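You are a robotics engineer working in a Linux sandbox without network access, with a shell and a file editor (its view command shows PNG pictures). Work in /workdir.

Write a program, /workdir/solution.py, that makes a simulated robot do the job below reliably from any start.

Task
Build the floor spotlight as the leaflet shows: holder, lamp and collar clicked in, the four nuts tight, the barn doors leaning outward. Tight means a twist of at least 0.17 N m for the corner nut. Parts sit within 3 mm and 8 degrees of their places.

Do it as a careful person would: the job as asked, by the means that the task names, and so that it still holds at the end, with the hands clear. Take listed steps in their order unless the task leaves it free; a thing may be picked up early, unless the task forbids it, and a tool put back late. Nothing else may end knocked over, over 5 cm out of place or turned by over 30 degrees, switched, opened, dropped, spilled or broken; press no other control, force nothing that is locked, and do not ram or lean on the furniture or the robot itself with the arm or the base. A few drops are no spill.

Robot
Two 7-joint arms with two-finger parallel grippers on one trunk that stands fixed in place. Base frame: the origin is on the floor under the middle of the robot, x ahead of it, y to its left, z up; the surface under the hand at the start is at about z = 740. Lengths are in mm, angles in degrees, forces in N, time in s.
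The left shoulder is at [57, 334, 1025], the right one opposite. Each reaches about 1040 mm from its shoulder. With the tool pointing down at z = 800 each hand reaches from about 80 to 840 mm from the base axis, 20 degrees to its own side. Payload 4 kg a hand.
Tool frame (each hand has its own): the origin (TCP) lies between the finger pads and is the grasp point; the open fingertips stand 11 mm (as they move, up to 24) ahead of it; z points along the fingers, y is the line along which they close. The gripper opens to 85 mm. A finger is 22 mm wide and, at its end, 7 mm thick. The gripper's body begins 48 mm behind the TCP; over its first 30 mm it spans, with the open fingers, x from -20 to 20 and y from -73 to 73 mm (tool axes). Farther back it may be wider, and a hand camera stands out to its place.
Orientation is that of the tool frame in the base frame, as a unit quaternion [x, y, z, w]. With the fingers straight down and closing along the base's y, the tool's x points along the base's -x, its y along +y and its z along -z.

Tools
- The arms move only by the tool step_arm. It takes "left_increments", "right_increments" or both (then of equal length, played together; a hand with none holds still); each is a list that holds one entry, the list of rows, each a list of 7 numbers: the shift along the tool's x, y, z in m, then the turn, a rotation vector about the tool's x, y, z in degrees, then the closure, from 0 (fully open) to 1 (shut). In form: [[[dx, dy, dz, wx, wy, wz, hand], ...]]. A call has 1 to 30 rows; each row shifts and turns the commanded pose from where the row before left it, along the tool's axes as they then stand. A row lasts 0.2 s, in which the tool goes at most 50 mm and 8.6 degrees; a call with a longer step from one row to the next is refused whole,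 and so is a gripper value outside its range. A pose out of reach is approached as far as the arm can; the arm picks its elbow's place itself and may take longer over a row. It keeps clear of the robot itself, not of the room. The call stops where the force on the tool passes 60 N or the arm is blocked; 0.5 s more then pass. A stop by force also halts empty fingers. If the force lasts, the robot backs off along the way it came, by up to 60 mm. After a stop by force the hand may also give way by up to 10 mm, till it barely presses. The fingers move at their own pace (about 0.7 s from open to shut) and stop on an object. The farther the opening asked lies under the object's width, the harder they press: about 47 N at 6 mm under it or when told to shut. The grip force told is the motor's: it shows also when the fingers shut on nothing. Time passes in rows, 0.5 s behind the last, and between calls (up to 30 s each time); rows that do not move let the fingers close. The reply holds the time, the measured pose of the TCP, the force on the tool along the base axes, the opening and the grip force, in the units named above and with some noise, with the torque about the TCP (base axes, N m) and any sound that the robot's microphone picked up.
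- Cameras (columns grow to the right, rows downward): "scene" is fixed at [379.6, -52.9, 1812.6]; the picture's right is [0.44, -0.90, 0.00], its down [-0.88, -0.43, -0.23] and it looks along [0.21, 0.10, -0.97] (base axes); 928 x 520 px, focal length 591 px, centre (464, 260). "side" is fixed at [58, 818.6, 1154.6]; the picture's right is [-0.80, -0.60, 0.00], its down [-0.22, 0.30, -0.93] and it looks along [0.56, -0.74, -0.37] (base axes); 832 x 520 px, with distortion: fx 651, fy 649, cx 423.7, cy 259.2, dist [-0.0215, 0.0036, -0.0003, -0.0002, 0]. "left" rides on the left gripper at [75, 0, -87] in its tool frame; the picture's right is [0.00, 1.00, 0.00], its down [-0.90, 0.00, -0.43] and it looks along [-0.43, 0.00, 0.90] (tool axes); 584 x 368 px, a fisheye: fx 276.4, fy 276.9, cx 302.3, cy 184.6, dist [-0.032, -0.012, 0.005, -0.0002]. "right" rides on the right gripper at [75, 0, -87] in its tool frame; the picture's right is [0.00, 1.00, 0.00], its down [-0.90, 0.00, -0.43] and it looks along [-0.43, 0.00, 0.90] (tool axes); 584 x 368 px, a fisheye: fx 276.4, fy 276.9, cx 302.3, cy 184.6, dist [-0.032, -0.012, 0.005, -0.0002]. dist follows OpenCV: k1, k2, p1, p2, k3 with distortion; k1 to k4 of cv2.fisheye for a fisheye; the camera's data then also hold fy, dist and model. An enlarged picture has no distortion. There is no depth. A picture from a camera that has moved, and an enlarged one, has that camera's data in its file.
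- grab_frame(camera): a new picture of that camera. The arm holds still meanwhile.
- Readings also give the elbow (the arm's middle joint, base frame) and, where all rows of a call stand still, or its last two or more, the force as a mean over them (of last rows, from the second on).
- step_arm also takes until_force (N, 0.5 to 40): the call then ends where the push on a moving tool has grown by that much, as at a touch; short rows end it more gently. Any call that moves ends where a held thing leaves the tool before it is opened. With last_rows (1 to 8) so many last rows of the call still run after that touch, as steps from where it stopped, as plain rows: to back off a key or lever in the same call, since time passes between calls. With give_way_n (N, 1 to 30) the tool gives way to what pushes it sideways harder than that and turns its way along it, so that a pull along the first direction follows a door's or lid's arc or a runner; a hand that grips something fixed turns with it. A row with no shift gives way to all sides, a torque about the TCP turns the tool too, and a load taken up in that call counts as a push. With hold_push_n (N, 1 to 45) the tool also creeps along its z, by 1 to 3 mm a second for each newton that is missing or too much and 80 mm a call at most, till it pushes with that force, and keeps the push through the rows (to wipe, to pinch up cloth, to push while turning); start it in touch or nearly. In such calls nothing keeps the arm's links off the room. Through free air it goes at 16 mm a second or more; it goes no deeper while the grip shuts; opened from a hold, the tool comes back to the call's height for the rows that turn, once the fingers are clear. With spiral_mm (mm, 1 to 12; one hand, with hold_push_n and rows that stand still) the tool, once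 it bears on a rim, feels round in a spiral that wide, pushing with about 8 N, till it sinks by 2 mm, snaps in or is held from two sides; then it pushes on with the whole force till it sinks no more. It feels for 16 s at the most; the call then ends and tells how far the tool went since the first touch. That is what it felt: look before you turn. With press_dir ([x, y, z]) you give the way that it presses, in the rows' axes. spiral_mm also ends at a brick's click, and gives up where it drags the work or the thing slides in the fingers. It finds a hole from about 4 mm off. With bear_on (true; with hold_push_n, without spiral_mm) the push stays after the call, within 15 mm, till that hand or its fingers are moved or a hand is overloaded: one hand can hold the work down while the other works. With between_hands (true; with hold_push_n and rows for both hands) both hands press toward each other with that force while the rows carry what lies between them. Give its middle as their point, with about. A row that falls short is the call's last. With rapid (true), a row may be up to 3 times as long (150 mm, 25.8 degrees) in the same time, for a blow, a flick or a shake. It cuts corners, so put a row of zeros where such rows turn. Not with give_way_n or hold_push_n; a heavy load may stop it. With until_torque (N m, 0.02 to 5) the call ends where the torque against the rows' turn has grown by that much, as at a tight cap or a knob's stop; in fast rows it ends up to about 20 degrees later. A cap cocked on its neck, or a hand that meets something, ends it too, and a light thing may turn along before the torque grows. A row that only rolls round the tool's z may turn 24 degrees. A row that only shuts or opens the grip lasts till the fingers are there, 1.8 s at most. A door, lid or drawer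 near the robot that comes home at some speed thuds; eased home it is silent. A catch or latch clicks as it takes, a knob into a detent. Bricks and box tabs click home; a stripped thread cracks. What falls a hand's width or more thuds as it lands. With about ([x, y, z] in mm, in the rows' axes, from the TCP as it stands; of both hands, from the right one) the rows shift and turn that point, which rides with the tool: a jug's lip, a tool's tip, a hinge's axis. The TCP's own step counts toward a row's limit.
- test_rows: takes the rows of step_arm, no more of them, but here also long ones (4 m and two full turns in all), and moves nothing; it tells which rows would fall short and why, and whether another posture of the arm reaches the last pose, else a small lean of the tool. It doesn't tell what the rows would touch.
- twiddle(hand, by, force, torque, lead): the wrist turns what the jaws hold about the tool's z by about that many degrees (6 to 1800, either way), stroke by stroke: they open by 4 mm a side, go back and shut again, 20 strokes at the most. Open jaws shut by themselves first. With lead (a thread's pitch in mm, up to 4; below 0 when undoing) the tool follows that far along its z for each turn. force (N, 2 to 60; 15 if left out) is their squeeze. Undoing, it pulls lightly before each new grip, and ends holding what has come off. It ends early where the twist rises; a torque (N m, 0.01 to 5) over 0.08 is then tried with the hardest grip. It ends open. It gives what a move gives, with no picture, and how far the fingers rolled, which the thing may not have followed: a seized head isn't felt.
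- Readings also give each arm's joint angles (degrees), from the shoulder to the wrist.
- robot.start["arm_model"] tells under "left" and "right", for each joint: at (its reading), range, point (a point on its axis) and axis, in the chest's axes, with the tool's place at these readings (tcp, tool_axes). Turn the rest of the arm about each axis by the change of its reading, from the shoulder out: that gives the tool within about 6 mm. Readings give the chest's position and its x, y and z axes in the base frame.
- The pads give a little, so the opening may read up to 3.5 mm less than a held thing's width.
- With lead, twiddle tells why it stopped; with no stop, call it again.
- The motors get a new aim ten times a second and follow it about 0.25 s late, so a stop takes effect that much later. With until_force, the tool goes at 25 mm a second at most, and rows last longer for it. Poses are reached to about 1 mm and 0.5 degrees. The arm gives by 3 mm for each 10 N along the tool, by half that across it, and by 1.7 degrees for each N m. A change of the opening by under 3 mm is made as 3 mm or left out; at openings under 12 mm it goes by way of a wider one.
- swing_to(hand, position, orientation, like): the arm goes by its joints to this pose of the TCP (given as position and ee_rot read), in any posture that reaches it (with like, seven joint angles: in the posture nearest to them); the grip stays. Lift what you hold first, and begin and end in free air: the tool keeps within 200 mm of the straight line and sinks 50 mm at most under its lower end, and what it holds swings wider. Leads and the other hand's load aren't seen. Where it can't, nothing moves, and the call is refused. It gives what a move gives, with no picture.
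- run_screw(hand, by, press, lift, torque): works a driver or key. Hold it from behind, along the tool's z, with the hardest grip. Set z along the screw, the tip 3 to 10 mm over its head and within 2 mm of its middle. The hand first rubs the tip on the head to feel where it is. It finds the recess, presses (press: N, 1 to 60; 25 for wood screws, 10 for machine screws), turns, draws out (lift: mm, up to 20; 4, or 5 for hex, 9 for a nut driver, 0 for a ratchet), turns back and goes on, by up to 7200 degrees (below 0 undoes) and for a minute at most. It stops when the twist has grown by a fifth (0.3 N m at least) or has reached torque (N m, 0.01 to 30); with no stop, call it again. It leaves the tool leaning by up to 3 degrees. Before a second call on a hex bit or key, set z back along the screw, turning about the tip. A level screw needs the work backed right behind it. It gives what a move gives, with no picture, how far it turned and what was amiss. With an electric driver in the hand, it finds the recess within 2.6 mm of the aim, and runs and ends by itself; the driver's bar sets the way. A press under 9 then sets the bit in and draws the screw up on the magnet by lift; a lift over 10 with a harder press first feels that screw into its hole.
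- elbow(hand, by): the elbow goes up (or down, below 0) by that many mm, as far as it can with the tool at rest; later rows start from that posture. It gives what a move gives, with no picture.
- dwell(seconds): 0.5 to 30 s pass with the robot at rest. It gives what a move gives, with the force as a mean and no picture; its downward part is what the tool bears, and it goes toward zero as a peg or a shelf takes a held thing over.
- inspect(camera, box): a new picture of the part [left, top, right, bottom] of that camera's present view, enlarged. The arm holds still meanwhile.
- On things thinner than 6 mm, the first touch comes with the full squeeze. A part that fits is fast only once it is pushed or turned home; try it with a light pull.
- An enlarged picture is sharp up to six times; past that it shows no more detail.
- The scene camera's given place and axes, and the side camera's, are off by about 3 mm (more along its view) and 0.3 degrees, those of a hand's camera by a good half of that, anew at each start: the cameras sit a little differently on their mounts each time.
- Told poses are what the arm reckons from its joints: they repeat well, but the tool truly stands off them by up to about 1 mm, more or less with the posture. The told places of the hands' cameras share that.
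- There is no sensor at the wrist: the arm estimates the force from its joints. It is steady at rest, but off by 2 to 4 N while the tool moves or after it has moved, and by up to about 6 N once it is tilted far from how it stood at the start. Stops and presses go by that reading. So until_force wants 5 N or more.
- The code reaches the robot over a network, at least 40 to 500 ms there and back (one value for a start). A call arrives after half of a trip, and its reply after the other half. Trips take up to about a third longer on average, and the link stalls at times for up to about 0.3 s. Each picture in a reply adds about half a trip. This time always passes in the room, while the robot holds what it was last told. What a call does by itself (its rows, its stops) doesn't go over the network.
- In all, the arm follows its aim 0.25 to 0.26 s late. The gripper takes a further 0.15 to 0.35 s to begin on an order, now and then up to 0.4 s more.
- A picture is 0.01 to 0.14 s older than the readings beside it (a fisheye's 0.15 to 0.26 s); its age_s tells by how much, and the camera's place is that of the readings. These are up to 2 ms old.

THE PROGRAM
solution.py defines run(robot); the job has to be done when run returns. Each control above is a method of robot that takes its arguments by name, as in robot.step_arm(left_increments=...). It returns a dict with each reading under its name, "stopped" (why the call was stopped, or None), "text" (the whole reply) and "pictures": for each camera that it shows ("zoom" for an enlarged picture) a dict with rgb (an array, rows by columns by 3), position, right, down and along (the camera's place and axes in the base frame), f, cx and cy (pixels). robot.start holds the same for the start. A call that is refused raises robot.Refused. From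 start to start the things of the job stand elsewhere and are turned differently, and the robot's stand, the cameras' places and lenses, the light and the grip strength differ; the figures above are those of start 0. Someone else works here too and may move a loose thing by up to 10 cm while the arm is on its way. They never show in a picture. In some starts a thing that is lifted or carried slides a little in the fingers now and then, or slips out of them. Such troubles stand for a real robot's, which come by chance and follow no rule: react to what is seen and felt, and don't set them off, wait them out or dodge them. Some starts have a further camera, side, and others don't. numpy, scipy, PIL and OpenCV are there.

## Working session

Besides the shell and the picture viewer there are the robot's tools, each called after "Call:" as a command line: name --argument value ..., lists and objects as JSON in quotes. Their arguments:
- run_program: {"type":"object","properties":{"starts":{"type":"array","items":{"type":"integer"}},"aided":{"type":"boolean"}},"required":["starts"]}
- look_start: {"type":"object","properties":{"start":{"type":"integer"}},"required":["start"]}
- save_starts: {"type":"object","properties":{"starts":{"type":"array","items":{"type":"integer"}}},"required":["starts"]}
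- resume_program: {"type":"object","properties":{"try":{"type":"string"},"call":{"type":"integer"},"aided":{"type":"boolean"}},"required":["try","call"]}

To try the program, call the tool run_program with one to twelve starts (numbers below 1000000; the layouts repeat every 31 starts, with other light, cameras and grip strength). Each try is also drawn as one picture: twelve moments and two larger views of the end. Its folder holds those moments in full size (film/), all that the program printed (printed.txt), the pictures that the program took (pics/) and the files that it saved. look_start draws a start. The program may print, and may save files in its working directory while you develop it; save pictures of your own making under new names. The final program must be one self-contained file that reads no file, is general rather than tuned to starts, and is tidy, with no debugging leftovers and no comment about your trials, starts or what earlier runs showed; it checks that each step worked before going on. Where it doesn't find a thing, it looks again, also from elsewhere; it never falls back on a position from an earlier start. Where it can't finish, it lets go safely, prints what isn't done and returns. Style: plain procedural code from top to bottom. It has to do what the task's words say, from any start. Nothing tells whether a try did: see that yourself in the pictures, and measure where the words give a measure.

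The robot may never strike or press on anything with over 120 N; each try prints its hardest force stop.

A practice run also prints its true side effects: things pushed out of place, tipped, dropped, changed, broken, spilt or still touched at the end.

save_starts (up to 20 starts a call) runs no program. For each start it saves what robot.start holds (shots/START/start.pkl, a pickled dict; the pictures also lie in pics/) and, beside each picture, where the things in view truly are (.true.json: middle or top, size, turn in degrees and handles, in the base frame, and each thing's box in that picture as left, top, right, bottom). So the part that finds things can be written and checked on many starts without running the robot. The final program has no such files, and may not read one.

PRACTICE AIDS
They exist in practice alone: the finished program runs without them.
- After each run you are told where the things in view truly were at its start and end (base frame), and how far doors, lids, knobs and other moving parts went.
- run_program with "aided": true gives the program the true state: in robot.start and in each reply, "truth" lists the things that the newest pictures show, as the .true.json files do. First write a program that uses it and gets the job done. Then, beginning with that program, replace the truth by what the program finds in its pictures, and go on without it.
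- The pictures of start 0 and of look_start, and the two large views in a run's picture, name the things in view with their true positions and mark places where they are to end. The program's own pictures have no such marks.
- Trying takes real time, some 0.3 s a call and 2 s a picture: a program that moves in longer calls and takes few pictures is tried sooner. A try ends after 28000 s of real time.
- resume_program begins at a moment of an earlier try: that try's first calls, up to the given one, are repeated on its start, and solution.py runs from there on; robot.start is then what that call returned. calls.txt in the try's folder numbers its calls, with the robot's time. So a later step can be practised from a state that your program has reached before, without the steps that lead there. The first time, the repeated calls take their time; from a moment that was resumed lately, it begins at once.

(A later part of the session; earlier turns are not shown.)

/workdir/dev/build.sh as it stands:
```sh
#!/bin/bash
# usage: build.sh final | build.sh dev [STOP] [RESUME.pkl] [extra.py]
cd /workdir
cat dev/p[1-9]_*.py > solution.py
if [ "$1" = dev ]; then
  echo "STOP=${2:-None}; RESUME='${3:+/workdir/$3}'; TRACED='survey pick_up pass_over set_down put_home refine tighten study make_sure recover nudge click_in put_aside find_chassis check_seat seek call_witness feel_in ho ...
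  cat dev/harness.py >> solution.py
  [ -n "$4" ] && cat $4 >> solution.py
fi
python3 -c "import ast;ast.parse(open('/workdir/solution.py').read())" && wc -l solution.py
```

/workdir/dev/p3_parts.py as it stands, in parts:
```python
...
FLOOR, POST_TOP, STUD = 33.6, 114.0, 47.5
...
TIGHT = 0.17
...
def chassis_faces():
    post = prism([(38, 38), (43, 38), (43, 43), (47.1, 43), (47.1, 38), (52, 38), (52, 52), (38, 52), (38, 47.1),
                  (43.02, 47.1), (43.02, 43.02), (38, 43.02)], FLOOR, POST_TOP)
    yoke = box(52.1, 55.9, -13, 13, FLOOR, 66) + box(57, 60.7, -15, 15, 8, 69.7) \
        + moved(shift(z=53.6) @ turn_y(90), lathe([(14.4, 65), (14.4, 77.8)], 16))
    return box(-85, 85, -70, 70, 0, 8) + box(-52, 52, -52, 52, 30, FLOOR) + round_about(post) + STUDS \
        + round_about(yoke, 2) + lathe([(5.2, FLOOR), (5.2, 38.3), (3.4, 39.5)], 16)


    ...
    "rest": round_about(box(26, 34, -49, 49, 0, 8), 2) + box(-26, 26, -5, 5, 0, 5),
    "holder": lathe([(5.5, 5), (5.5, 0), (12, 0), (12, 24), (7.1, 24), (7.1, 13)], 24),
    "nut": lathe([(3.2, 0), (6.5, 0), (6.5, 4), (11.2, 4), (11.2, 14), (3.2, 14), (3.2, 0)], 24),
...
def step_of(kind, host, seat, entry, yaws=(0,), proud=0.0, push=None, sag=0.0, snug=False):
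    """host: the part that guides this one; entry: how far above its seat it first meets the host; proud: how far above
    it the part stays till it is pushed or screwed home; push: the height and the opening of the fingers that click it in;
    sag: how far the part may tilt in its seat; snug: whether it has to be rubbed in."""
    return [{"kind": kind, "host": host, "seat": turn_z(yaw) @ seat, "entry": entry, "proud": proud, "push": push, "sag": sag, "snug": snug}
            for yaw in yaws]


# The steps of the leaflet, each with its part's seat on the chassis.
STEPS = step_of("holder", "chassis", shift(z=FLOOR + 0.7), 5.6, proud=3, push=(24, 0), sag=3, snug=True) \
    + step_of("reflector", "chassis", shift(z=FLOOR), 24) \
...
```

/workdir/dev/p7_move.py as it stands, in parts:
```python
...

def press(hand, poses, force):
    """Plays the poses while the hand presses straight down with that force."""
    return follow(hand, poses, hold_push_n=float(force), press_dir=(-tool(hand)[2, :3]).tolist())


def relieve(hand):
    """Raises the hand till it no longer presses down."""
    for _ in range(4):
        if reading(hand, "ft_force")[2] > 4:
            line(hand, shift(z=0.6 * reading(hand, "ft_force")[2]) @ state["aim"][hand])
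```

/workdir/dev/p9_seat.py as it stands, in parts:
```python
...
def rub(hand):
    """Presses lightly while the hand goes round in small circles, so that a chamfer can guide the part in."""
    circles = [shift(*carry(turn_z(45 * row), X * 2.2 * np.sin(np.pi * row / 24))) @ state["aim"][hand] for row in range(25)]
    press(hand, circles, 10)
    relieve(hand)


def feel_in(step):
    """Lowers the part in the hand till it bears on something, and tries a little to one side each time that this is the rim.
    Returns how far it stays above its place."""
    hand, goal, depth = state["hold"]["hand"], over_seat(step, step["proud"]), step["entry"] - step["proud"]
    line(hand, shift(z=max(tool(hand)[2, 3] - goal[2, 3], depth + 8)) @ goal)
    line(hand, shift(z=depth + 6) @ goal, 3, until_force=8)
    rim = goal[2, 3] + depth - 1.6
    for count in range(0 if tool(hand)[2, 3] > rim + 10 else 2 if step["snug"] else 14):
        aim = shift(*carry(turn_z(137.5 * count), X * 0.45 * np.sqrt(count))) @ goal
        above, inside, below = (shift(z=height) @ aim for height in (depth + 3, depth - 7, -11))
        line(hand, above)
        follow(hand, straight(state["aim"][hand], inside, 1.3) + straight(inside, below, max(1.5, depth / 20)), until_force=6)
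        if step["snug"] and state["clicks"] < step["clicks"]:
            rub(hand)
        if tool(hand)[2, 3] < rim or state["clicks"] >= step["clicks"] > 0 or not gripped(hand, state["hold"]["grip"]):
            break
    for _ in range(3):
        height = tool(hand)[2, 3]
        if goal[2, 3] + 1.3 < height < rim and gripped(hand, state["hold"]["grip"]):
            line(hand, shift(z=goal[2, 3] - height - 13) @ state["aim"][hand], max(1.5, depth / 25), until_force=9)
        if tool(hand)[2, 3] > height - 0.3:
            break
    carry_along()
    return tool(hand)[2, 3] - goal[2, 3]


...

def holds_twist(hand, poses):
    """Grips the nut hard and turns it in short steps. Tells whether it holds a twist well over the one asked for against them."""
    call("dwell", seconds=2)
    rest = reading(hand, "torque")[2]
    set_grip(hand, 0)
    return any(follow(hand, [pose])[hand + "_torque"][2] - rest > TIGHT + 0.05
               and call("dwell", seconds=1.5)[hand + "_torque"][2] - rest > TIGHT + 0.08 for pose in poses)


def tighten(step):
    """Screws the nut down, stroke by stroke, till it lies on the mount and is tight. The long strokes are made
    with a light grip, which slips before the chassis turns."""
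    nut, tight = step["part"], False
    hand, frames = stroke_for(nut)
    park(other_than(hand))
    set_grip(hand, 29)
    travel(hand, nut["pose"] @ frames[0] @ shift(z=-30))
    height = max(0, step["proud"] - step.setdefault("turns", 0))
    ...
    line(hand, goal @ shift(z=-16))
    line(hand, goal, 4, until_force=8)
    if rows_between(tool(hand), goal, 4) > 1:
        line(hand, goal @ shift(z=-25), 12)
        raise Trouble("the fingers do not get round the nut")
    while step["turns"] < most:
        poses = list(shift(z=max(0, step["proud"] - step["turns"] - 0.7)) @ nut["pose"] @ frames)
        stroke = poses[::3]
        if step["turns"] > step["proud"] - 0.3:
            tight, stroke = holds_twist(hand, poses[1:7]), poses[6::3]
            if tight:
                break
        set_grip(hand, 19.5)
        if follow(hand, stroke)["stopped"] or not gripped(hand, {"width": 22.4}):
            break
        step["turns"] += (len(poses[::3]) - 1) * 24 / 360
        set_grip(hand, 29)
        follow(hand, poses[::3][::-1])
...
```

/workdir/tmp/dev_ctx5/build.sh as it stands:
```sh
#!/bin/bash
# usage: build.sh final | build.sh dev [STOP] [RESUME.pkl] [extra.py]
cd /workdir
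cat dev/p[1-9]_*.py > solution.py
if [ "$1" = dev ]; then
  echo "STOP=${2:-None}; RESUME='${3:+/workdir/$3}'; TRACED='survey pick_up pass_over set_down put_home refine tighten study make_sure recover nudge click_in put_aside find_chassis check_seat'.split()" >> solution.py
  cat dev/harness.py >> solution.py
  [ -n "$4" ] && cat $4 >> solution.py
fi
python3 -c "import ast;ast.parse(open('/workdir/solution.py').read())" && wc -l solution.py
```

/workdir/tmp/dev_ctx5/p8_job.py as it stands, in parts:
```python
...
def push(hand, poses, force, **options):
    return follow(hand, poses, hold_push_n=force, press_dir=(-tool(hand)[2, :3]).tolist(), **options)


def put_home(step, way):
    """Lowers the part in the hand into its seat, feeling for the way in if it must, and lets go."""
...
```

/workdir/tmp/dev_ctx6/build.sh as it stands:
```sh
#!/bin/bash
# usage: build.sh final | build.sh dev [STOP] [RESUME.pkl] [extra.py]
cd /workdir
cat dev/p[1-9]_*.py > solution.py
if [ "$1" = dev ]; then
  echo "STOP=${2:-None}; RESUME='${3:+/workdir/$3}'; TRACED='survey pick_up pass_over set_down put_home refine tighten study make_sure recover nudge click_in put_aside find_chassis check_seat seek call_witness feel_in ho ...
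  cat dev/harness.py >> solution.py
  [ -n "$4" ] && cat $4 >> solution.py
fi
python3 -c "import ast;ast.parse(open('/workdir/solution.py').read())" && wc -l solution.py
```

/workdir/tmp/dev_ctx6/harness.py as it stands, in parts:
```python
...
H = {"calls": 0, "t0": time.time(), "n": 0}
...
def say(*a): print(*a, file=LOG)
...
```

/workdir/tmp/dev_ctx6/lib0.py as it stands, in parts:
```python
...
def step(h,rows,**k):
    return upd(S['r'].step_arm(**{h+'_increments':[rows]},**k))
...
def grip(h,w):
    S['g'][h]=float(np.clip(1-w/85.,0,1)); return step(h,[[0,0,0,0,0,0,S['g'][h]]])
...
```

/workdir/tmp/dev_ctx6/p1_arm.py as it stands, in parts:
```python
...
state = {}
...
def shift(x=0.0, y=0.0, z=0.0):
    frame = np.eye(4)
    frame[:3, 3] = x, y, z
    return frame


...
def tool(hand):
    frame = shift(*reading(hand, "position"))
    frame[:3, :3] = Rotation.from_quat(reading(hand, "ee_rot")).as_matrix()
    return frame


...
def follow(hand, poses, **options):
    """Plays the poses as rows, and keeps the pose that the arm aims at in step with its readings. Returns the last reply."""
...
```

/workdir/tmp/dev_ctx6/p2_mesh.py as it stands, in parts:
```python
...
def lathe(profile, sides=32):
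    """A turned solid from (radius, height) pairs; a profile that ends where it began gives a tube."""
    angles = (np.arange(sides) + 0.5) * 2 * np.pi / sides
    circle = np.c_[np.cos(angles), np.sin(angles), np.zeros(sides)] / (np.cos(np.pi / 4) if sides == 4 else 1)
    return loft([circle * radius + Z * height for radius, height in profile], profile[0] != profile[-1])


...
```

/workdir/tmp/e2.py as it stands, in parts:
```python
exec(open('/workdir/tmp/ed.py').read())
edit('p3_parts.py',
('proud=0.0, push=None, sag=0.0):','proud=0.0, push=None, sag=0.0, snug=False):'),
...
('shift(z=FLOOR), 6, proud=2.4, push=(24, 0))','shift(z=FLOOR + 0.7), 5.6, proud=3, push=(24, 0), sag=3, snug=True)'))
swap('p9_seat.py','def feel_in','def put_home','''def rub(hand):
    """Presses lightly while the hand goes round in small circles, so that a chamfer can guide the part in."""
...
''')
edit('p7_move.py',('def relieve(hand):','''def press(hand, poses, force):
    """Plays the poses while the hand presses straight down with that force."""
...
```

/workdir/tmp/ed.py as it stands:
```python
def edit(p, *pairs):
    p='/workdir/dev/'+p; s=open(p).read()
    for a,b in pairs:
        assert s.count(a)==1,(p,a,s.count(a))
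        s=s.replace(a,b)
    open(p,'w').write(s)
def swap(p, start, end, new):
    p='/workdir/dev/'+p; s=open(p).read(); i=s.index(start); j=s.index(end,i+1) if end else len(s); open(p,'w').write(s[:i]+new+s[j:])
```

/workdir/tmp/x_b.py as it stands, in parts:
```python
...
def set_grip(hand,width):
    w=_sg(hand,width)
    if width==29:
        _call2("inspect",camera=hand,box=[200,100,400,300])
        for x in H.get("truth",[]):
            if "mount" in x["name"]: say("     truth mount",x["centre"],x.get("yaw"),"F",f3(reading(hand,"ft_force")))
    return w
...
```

View /workdir/tmp/m.png

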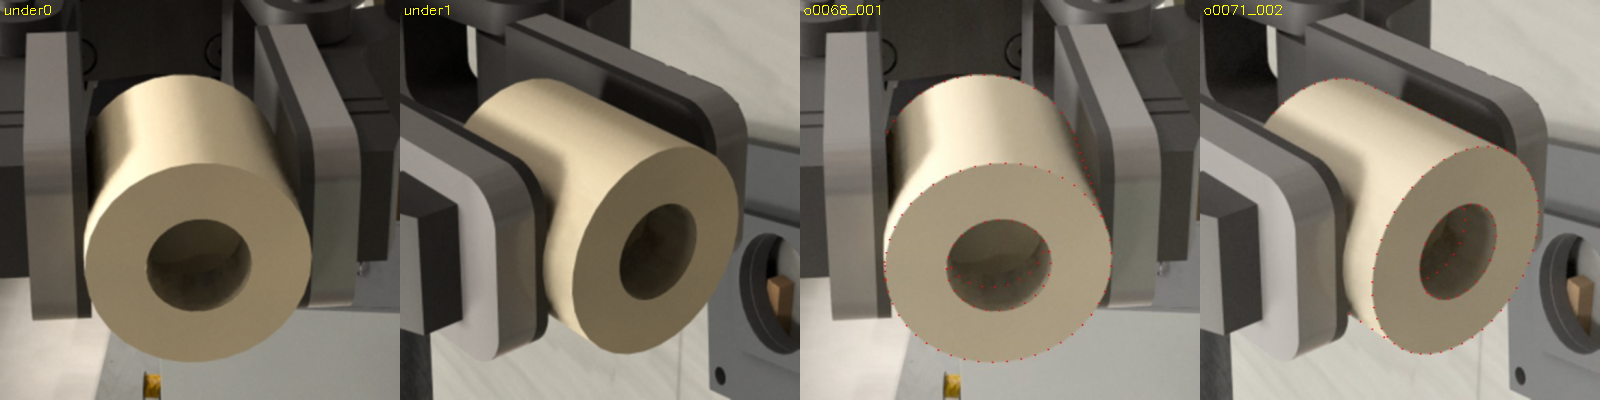

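```bash
cd /workdir; cat > tmp/nt.py <<'EOF'
import re,sys,glob,numpy as np
for f in sorted(glob.glob('/workdir/runs/%s_start*/log.txt'%sys.argv[1])):
    for blk in open(f).read().split('> holds_twist')[1:]:
        rows=re.findall(r'nut (\w+) w .*T \[.*, (\S+)\]',blk.split('   holds')[0])
        rest=float(rows[0][1]); print(f.split('/')[-2],'rest',rest,' '.join(('%.2f' if k=='step_arm' else '(%.2f)')%(float(v)-rest) for k,v in rows[2:]))
EOF
python3 tmp/nt.py 027; grep -h "twiddle" runs/022_start0/log.txt | tail -3 | cut -c1-700
```

```text
027_start0 rest -0.03 0.12 0.11 0.34 (0.05) 0.30 (0.09) 0.32 (0.13) 0.11
027_start0 rest -0.05 0.29 (0.06) 0.23 (0.08) 0.05 0.31 (0.14) 0.29 (0.15) 0.19
027_start0 rest -0.14 0.44 (0.26)
027_start21 rest -0.06 0.31 (0.08) 0.27 (0.20) -0.01 0.15 0.18 0.19
027_start21 rest 0.01 0.25 (0.14) 0.24 (0.17) 0.16 0.11 0.28 (0.05) 0.20
027_start21 rest -0.01 0.25 (0.07) 0.16 0.05 -0.04 0.18 0.34 (0.20)
027_start21 rest -0.13 0.31 (0.30)
027_start24 rest -0.04 0.40 (0.17) 0.35 (0.21) 0.12 0.37 (0.24) 0.35 (0.24) 0.29 (0.05)
027_start24 rest 0.0 0.31 (0.12) 0.21 0.14 0.04 0.27 (0.15) 0.29 (0.08)
027_start24 rest 0.0 0.22 0.23 (-0.09) 0.36 (0.12) 0.19 0.17 0.11
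027_start24 rest -0.04 0.22 0.49 (0.24) 0.29 (0.06) -0.04 0.13 0.34 (0.24)
027_start24 rest 0.32 -0.05 0.18 -0.15 -0.24 -0.08 -0.03
027_start24 rest -0.06 0.20 0.41 (0.24) 0.33 (0.22) 0.13 0.19 0.50 (0.11)
027_start24 rest -0.03 0.11 0.34 (0.25) 0.28 (0.12) 0.12 0.08 0.49 (0.24)
027_start24 rest 0.14 0.07 0.12 0.21 -0.12 0.00 0.11
027_start24 rest -0.02 0.04 0.30 (0.15) 0.27 (0.21) 0.21 0.10 0.36 (0.19)
027_start24 rest 0.01 -0.06 0.05 0.36 (0.20) 0.01 -0.05 0.26 (0.09)
027_start5 rest -0.01 0.25 (0.15) 0.24 (0.01) 0.03 0.07 0.22 0.33 (0.04)
027_start5 rest 0.14 -0.02 0.15 0.05 0.16 0.13 0.07
027_start5 rest -0.07 0.00 0.29 (0.20) 0.37 (0.30)
027_start5 rest 0.13 0.06 0.12 0.24 (0.08) 0.28 (0.06) 0.32 (0.10) 0.16
027_start5 rest 0.11 0.36 (0.18) 0.00 0.10 0.33 (0.24) 0.27 (-0.02) 0.19
027_start5 rest 0.07 0.40 (0.22) 0.23 (0.04) 0.16 0.21 0.43 (0.28)
   #344 t774 twiddle {'hand': 'left', 'by': 360, 'force': 15, 'torque': 0.25, 'lead': 1} [564.1 139.6 896.0] F [-0.2 1.3 -1.1] w 32.8 fingers rolled: 360.0 | strokes: 3
   #347 t808 twiddle {'hand': 'left', 'by': 360, 'force': 15, 'torque': 0.25, 'lead': 1} [564.8 139.9 895.2] F [-2.4 1.4 -0.6] w 32.8 fingers rolled: 360.0 | strokes: 3
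   #350 t842 twiddle {'hand': 'left', 'by': 360, 'force': 15, 'torque': 0.25, 'lead': 1} [564.0 139.7 894.7] F [-0.8 1.1 0.0] w 32.8 fingers rolled: 360.0 | strokes: 3
```

```bash
cd /workdir && cat > tmp/e3.py <<'EOF'
exec(open('/workdir/tmp/ed.py').read())
edit('p3_parts.py',
('shift(z=FLOOR + 0.7), 5.6, proud=3, push=(24, 0), sag=3, snug=True)','shift(z=FLOOR + 0.4), 7, proud=3.2, push=(24, 0), sag=4, snug=True)'),
('snug: whether it has to be rubbed in.','snug: whether its hole has to be felt for in a spiral.'),
('lathe([(5.2, FLOOR), (5.2, 38.3), (3.4, 39.5)], 16)','lathe([(5.1, FLOOR), (5.1, 40.6)], 16)'),
('lathe([(5.5, 5), (5.5, 0)','lathe([(5.5, 8), (5.5, 0)'))
swap('p9_seat.py','def rub','def feel_in','')
edit('p9_seat.py',('''        if step["snug"] and state["clicks"] < step["clicks"]:
            rub(hand)
''','''        if step["snug"] and state["clicks"] < step["clicks"]:
            rim = max(rim, tool(hand)[2, 3] - 1.8)
            press(hand, [state["aim"][hand]] * 8, 22, spiral_mm=2.5)
            relieve(hand)
'''),('2 if step["snug"] else 14','3 if step["snug"] else 14'))
edit('p7_move.py',('def press(hand, poses, force):','def press(hand, poses, force, **options):'),('.tolist())\n\n\ndef relieve','.tolist(), **options)\n\n\ndef relieve'))
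swap('p9_seat.py','def holds_twist','def tighten','''def holds_twist(hand, poses):
    """Rolls the hand through the poses with open fingers, then with the hardest grip. Tells whether the nut adds the twist asked for."""
    idle = [follow(hand, [pose])[hand + "_torque"][2] for pose in poses[1:]]
    follow(hand, poses[::-2])
    set_grip(hand, 0)
    twists = sorted(follow(hand, [pose])[hand + "_torque"][2] for pose in poses[1:])
    return np.mean(twists[len(twists) // 2:]) - np.mean(idle) > TIGHT + 0.02


''')
edit('p9_seat.py',('holds_twist(hand, poses[1:7]), poses[6::3]','holds_twist(hand, poses[:9]), poses[9::3]'),
('if step["turns"] > step["proud"] - 0.3:','if step["turns"] > step["proud"]:'))
EOF
python3 tmp/e3.py; awk '/^STEP/{on=($2==2)} on' runs/027_start8/log.txt | grep -v "^     line" | sed -e 's/  */ /g' -e 's/ o0.*_/ /' | cut -c1-260 | head -28
```

```text
STEP 2 lamp #112
 > make_sure #112 t166 real238
 > study #112 t166 real238
 travel left [544.6 435.5 922.0] ways 2 lack 0 err [-0.9 -0.9 0.5] [0.2 0.1 -0.1] q3 -40 4s
 travel left [555.6 349.1 922.0] ways 1 lack 0 err [-0.7 1.0 0.4] [0.0 0.0 0.2] q3 -22 2s
STEP 2 lamp #119
 plan 12.7 first:left lean5 w43 gap1 gc1.8 down:left lean0 w43 gap25 gc1.8 6.6s
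 travel left [585.8 393.8 876.0] ways 1 lack 0 err [0.3 -0.2 0.5] [-0.3 -0.1 -0.1] q3 -28 1s
 > refine #121 t190 real263
 locate lamp 0.64 at [580.8 392.1 753.5] moved [-0.4 -0.5 -0.3] [0.3 -0.0 -0.2] 026.jpg 0.1s
 truth off [0.2 -1.1 -0.5] tilt 90 mine 90 yaw 5.0 mine -175
 locate leaf rack 0.65 at [535.2 377.5 755.2] moved [1.1 -0.2 5.0] [0.3 0.5 -0.5] 027.jpg 0.1s
 locate leaf 0.68 at [544.9 438.4 748.3] moved [1.1 0.5 -1.8] [0.3 1.1 0.9] 028.jpg 0.1s
 truth off [-1.9 0.6 -4.3] tilt 114 mine 113 yaw 13.0 mine 13
STEP 2 lamp #123
 plan 8.3 first:left lean5 w43 gap1 gc1.2 down:left lean0 w43 gap25 gc1.2 5.8s
 > pick_up #123 t191 real270
 travel left [579.3 392.1 803.9] ways 1 lack 0 err [0.1 0.1 -0.4] [0.1 0.2 0.1] q3 -26 1s
 locate lamp 0.76 at [580.9 392.2 753.3] moved [0.2 0.1 -0.2] [0.0 0.0 -0.1] 029.jpg 0.0s
 truth off [0.1 -1.2 -0.3] tilt 90 mine 90 yaw 5.0 mine 5
 #129 t203 step_arm {'until_force': 8} [576.6 392.4 773.7] F [1.6 0.2 1.1] w 51.3 
 shut left 42.9 F [2.5 0.7 0.7]
 locate lamp 0.71 at [580.8 392.5 793.1] moved [-0.5 0.4 -0.1] [0.1 -0.7 0.4] 030.jpg 0.0s
 truth off [0.2 -0.5 -0.1] tilt 90 mine 90 yaw 5.0 mine 5
STEP 2 lamp #133
 plan 5.7 first:left lean180 w43 gap0 gc1.2 down:left lean1 w43 gap25 gc1.2 1.6s
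 > set_down #133 t208 real286
 #134 t213 step_arm {} [719.8 546.8 890.7] F [2.2 -0.2 1.6] w 0.0 heard: thud | stopped in row 12 (left hand): the held thing left the tool; the commanded pose is now the measured one
```

```bash
cd /workdir && cat > tmp/x_d.py <<'EOF'
MOST=5; LIMIT=5400
_call2=call
def call(control,**a):
    r=_call2(control,**a)
    if H.get("tight") is not None and control=="step_arm": H["tight"].append(r[H["hand"]+"_torque"][2])
    return r
_ht=holds_twist
def holds_twist(hand,poses):
    H["tight"]=[]; H["hand"]=hand; r=_ht(hand,poses); say("   holds",r,H["tight"][:8],H["tight"][10:]); H["tight"]=None; return r
EOF
dev/build.sh dev "" "" tmp/x_d.py; export OMP_NUM_THREADS=1 OPENBLAS_NUM_THREADS=1; (nice python3 tmp/g1.py $(seq 0 30) > tmp/g1.out 2>&1 &); df -h /workdir | tail -1
```

```text
2191 solution.py
/dev/vda        252G  5.1G   77G   7% /
```

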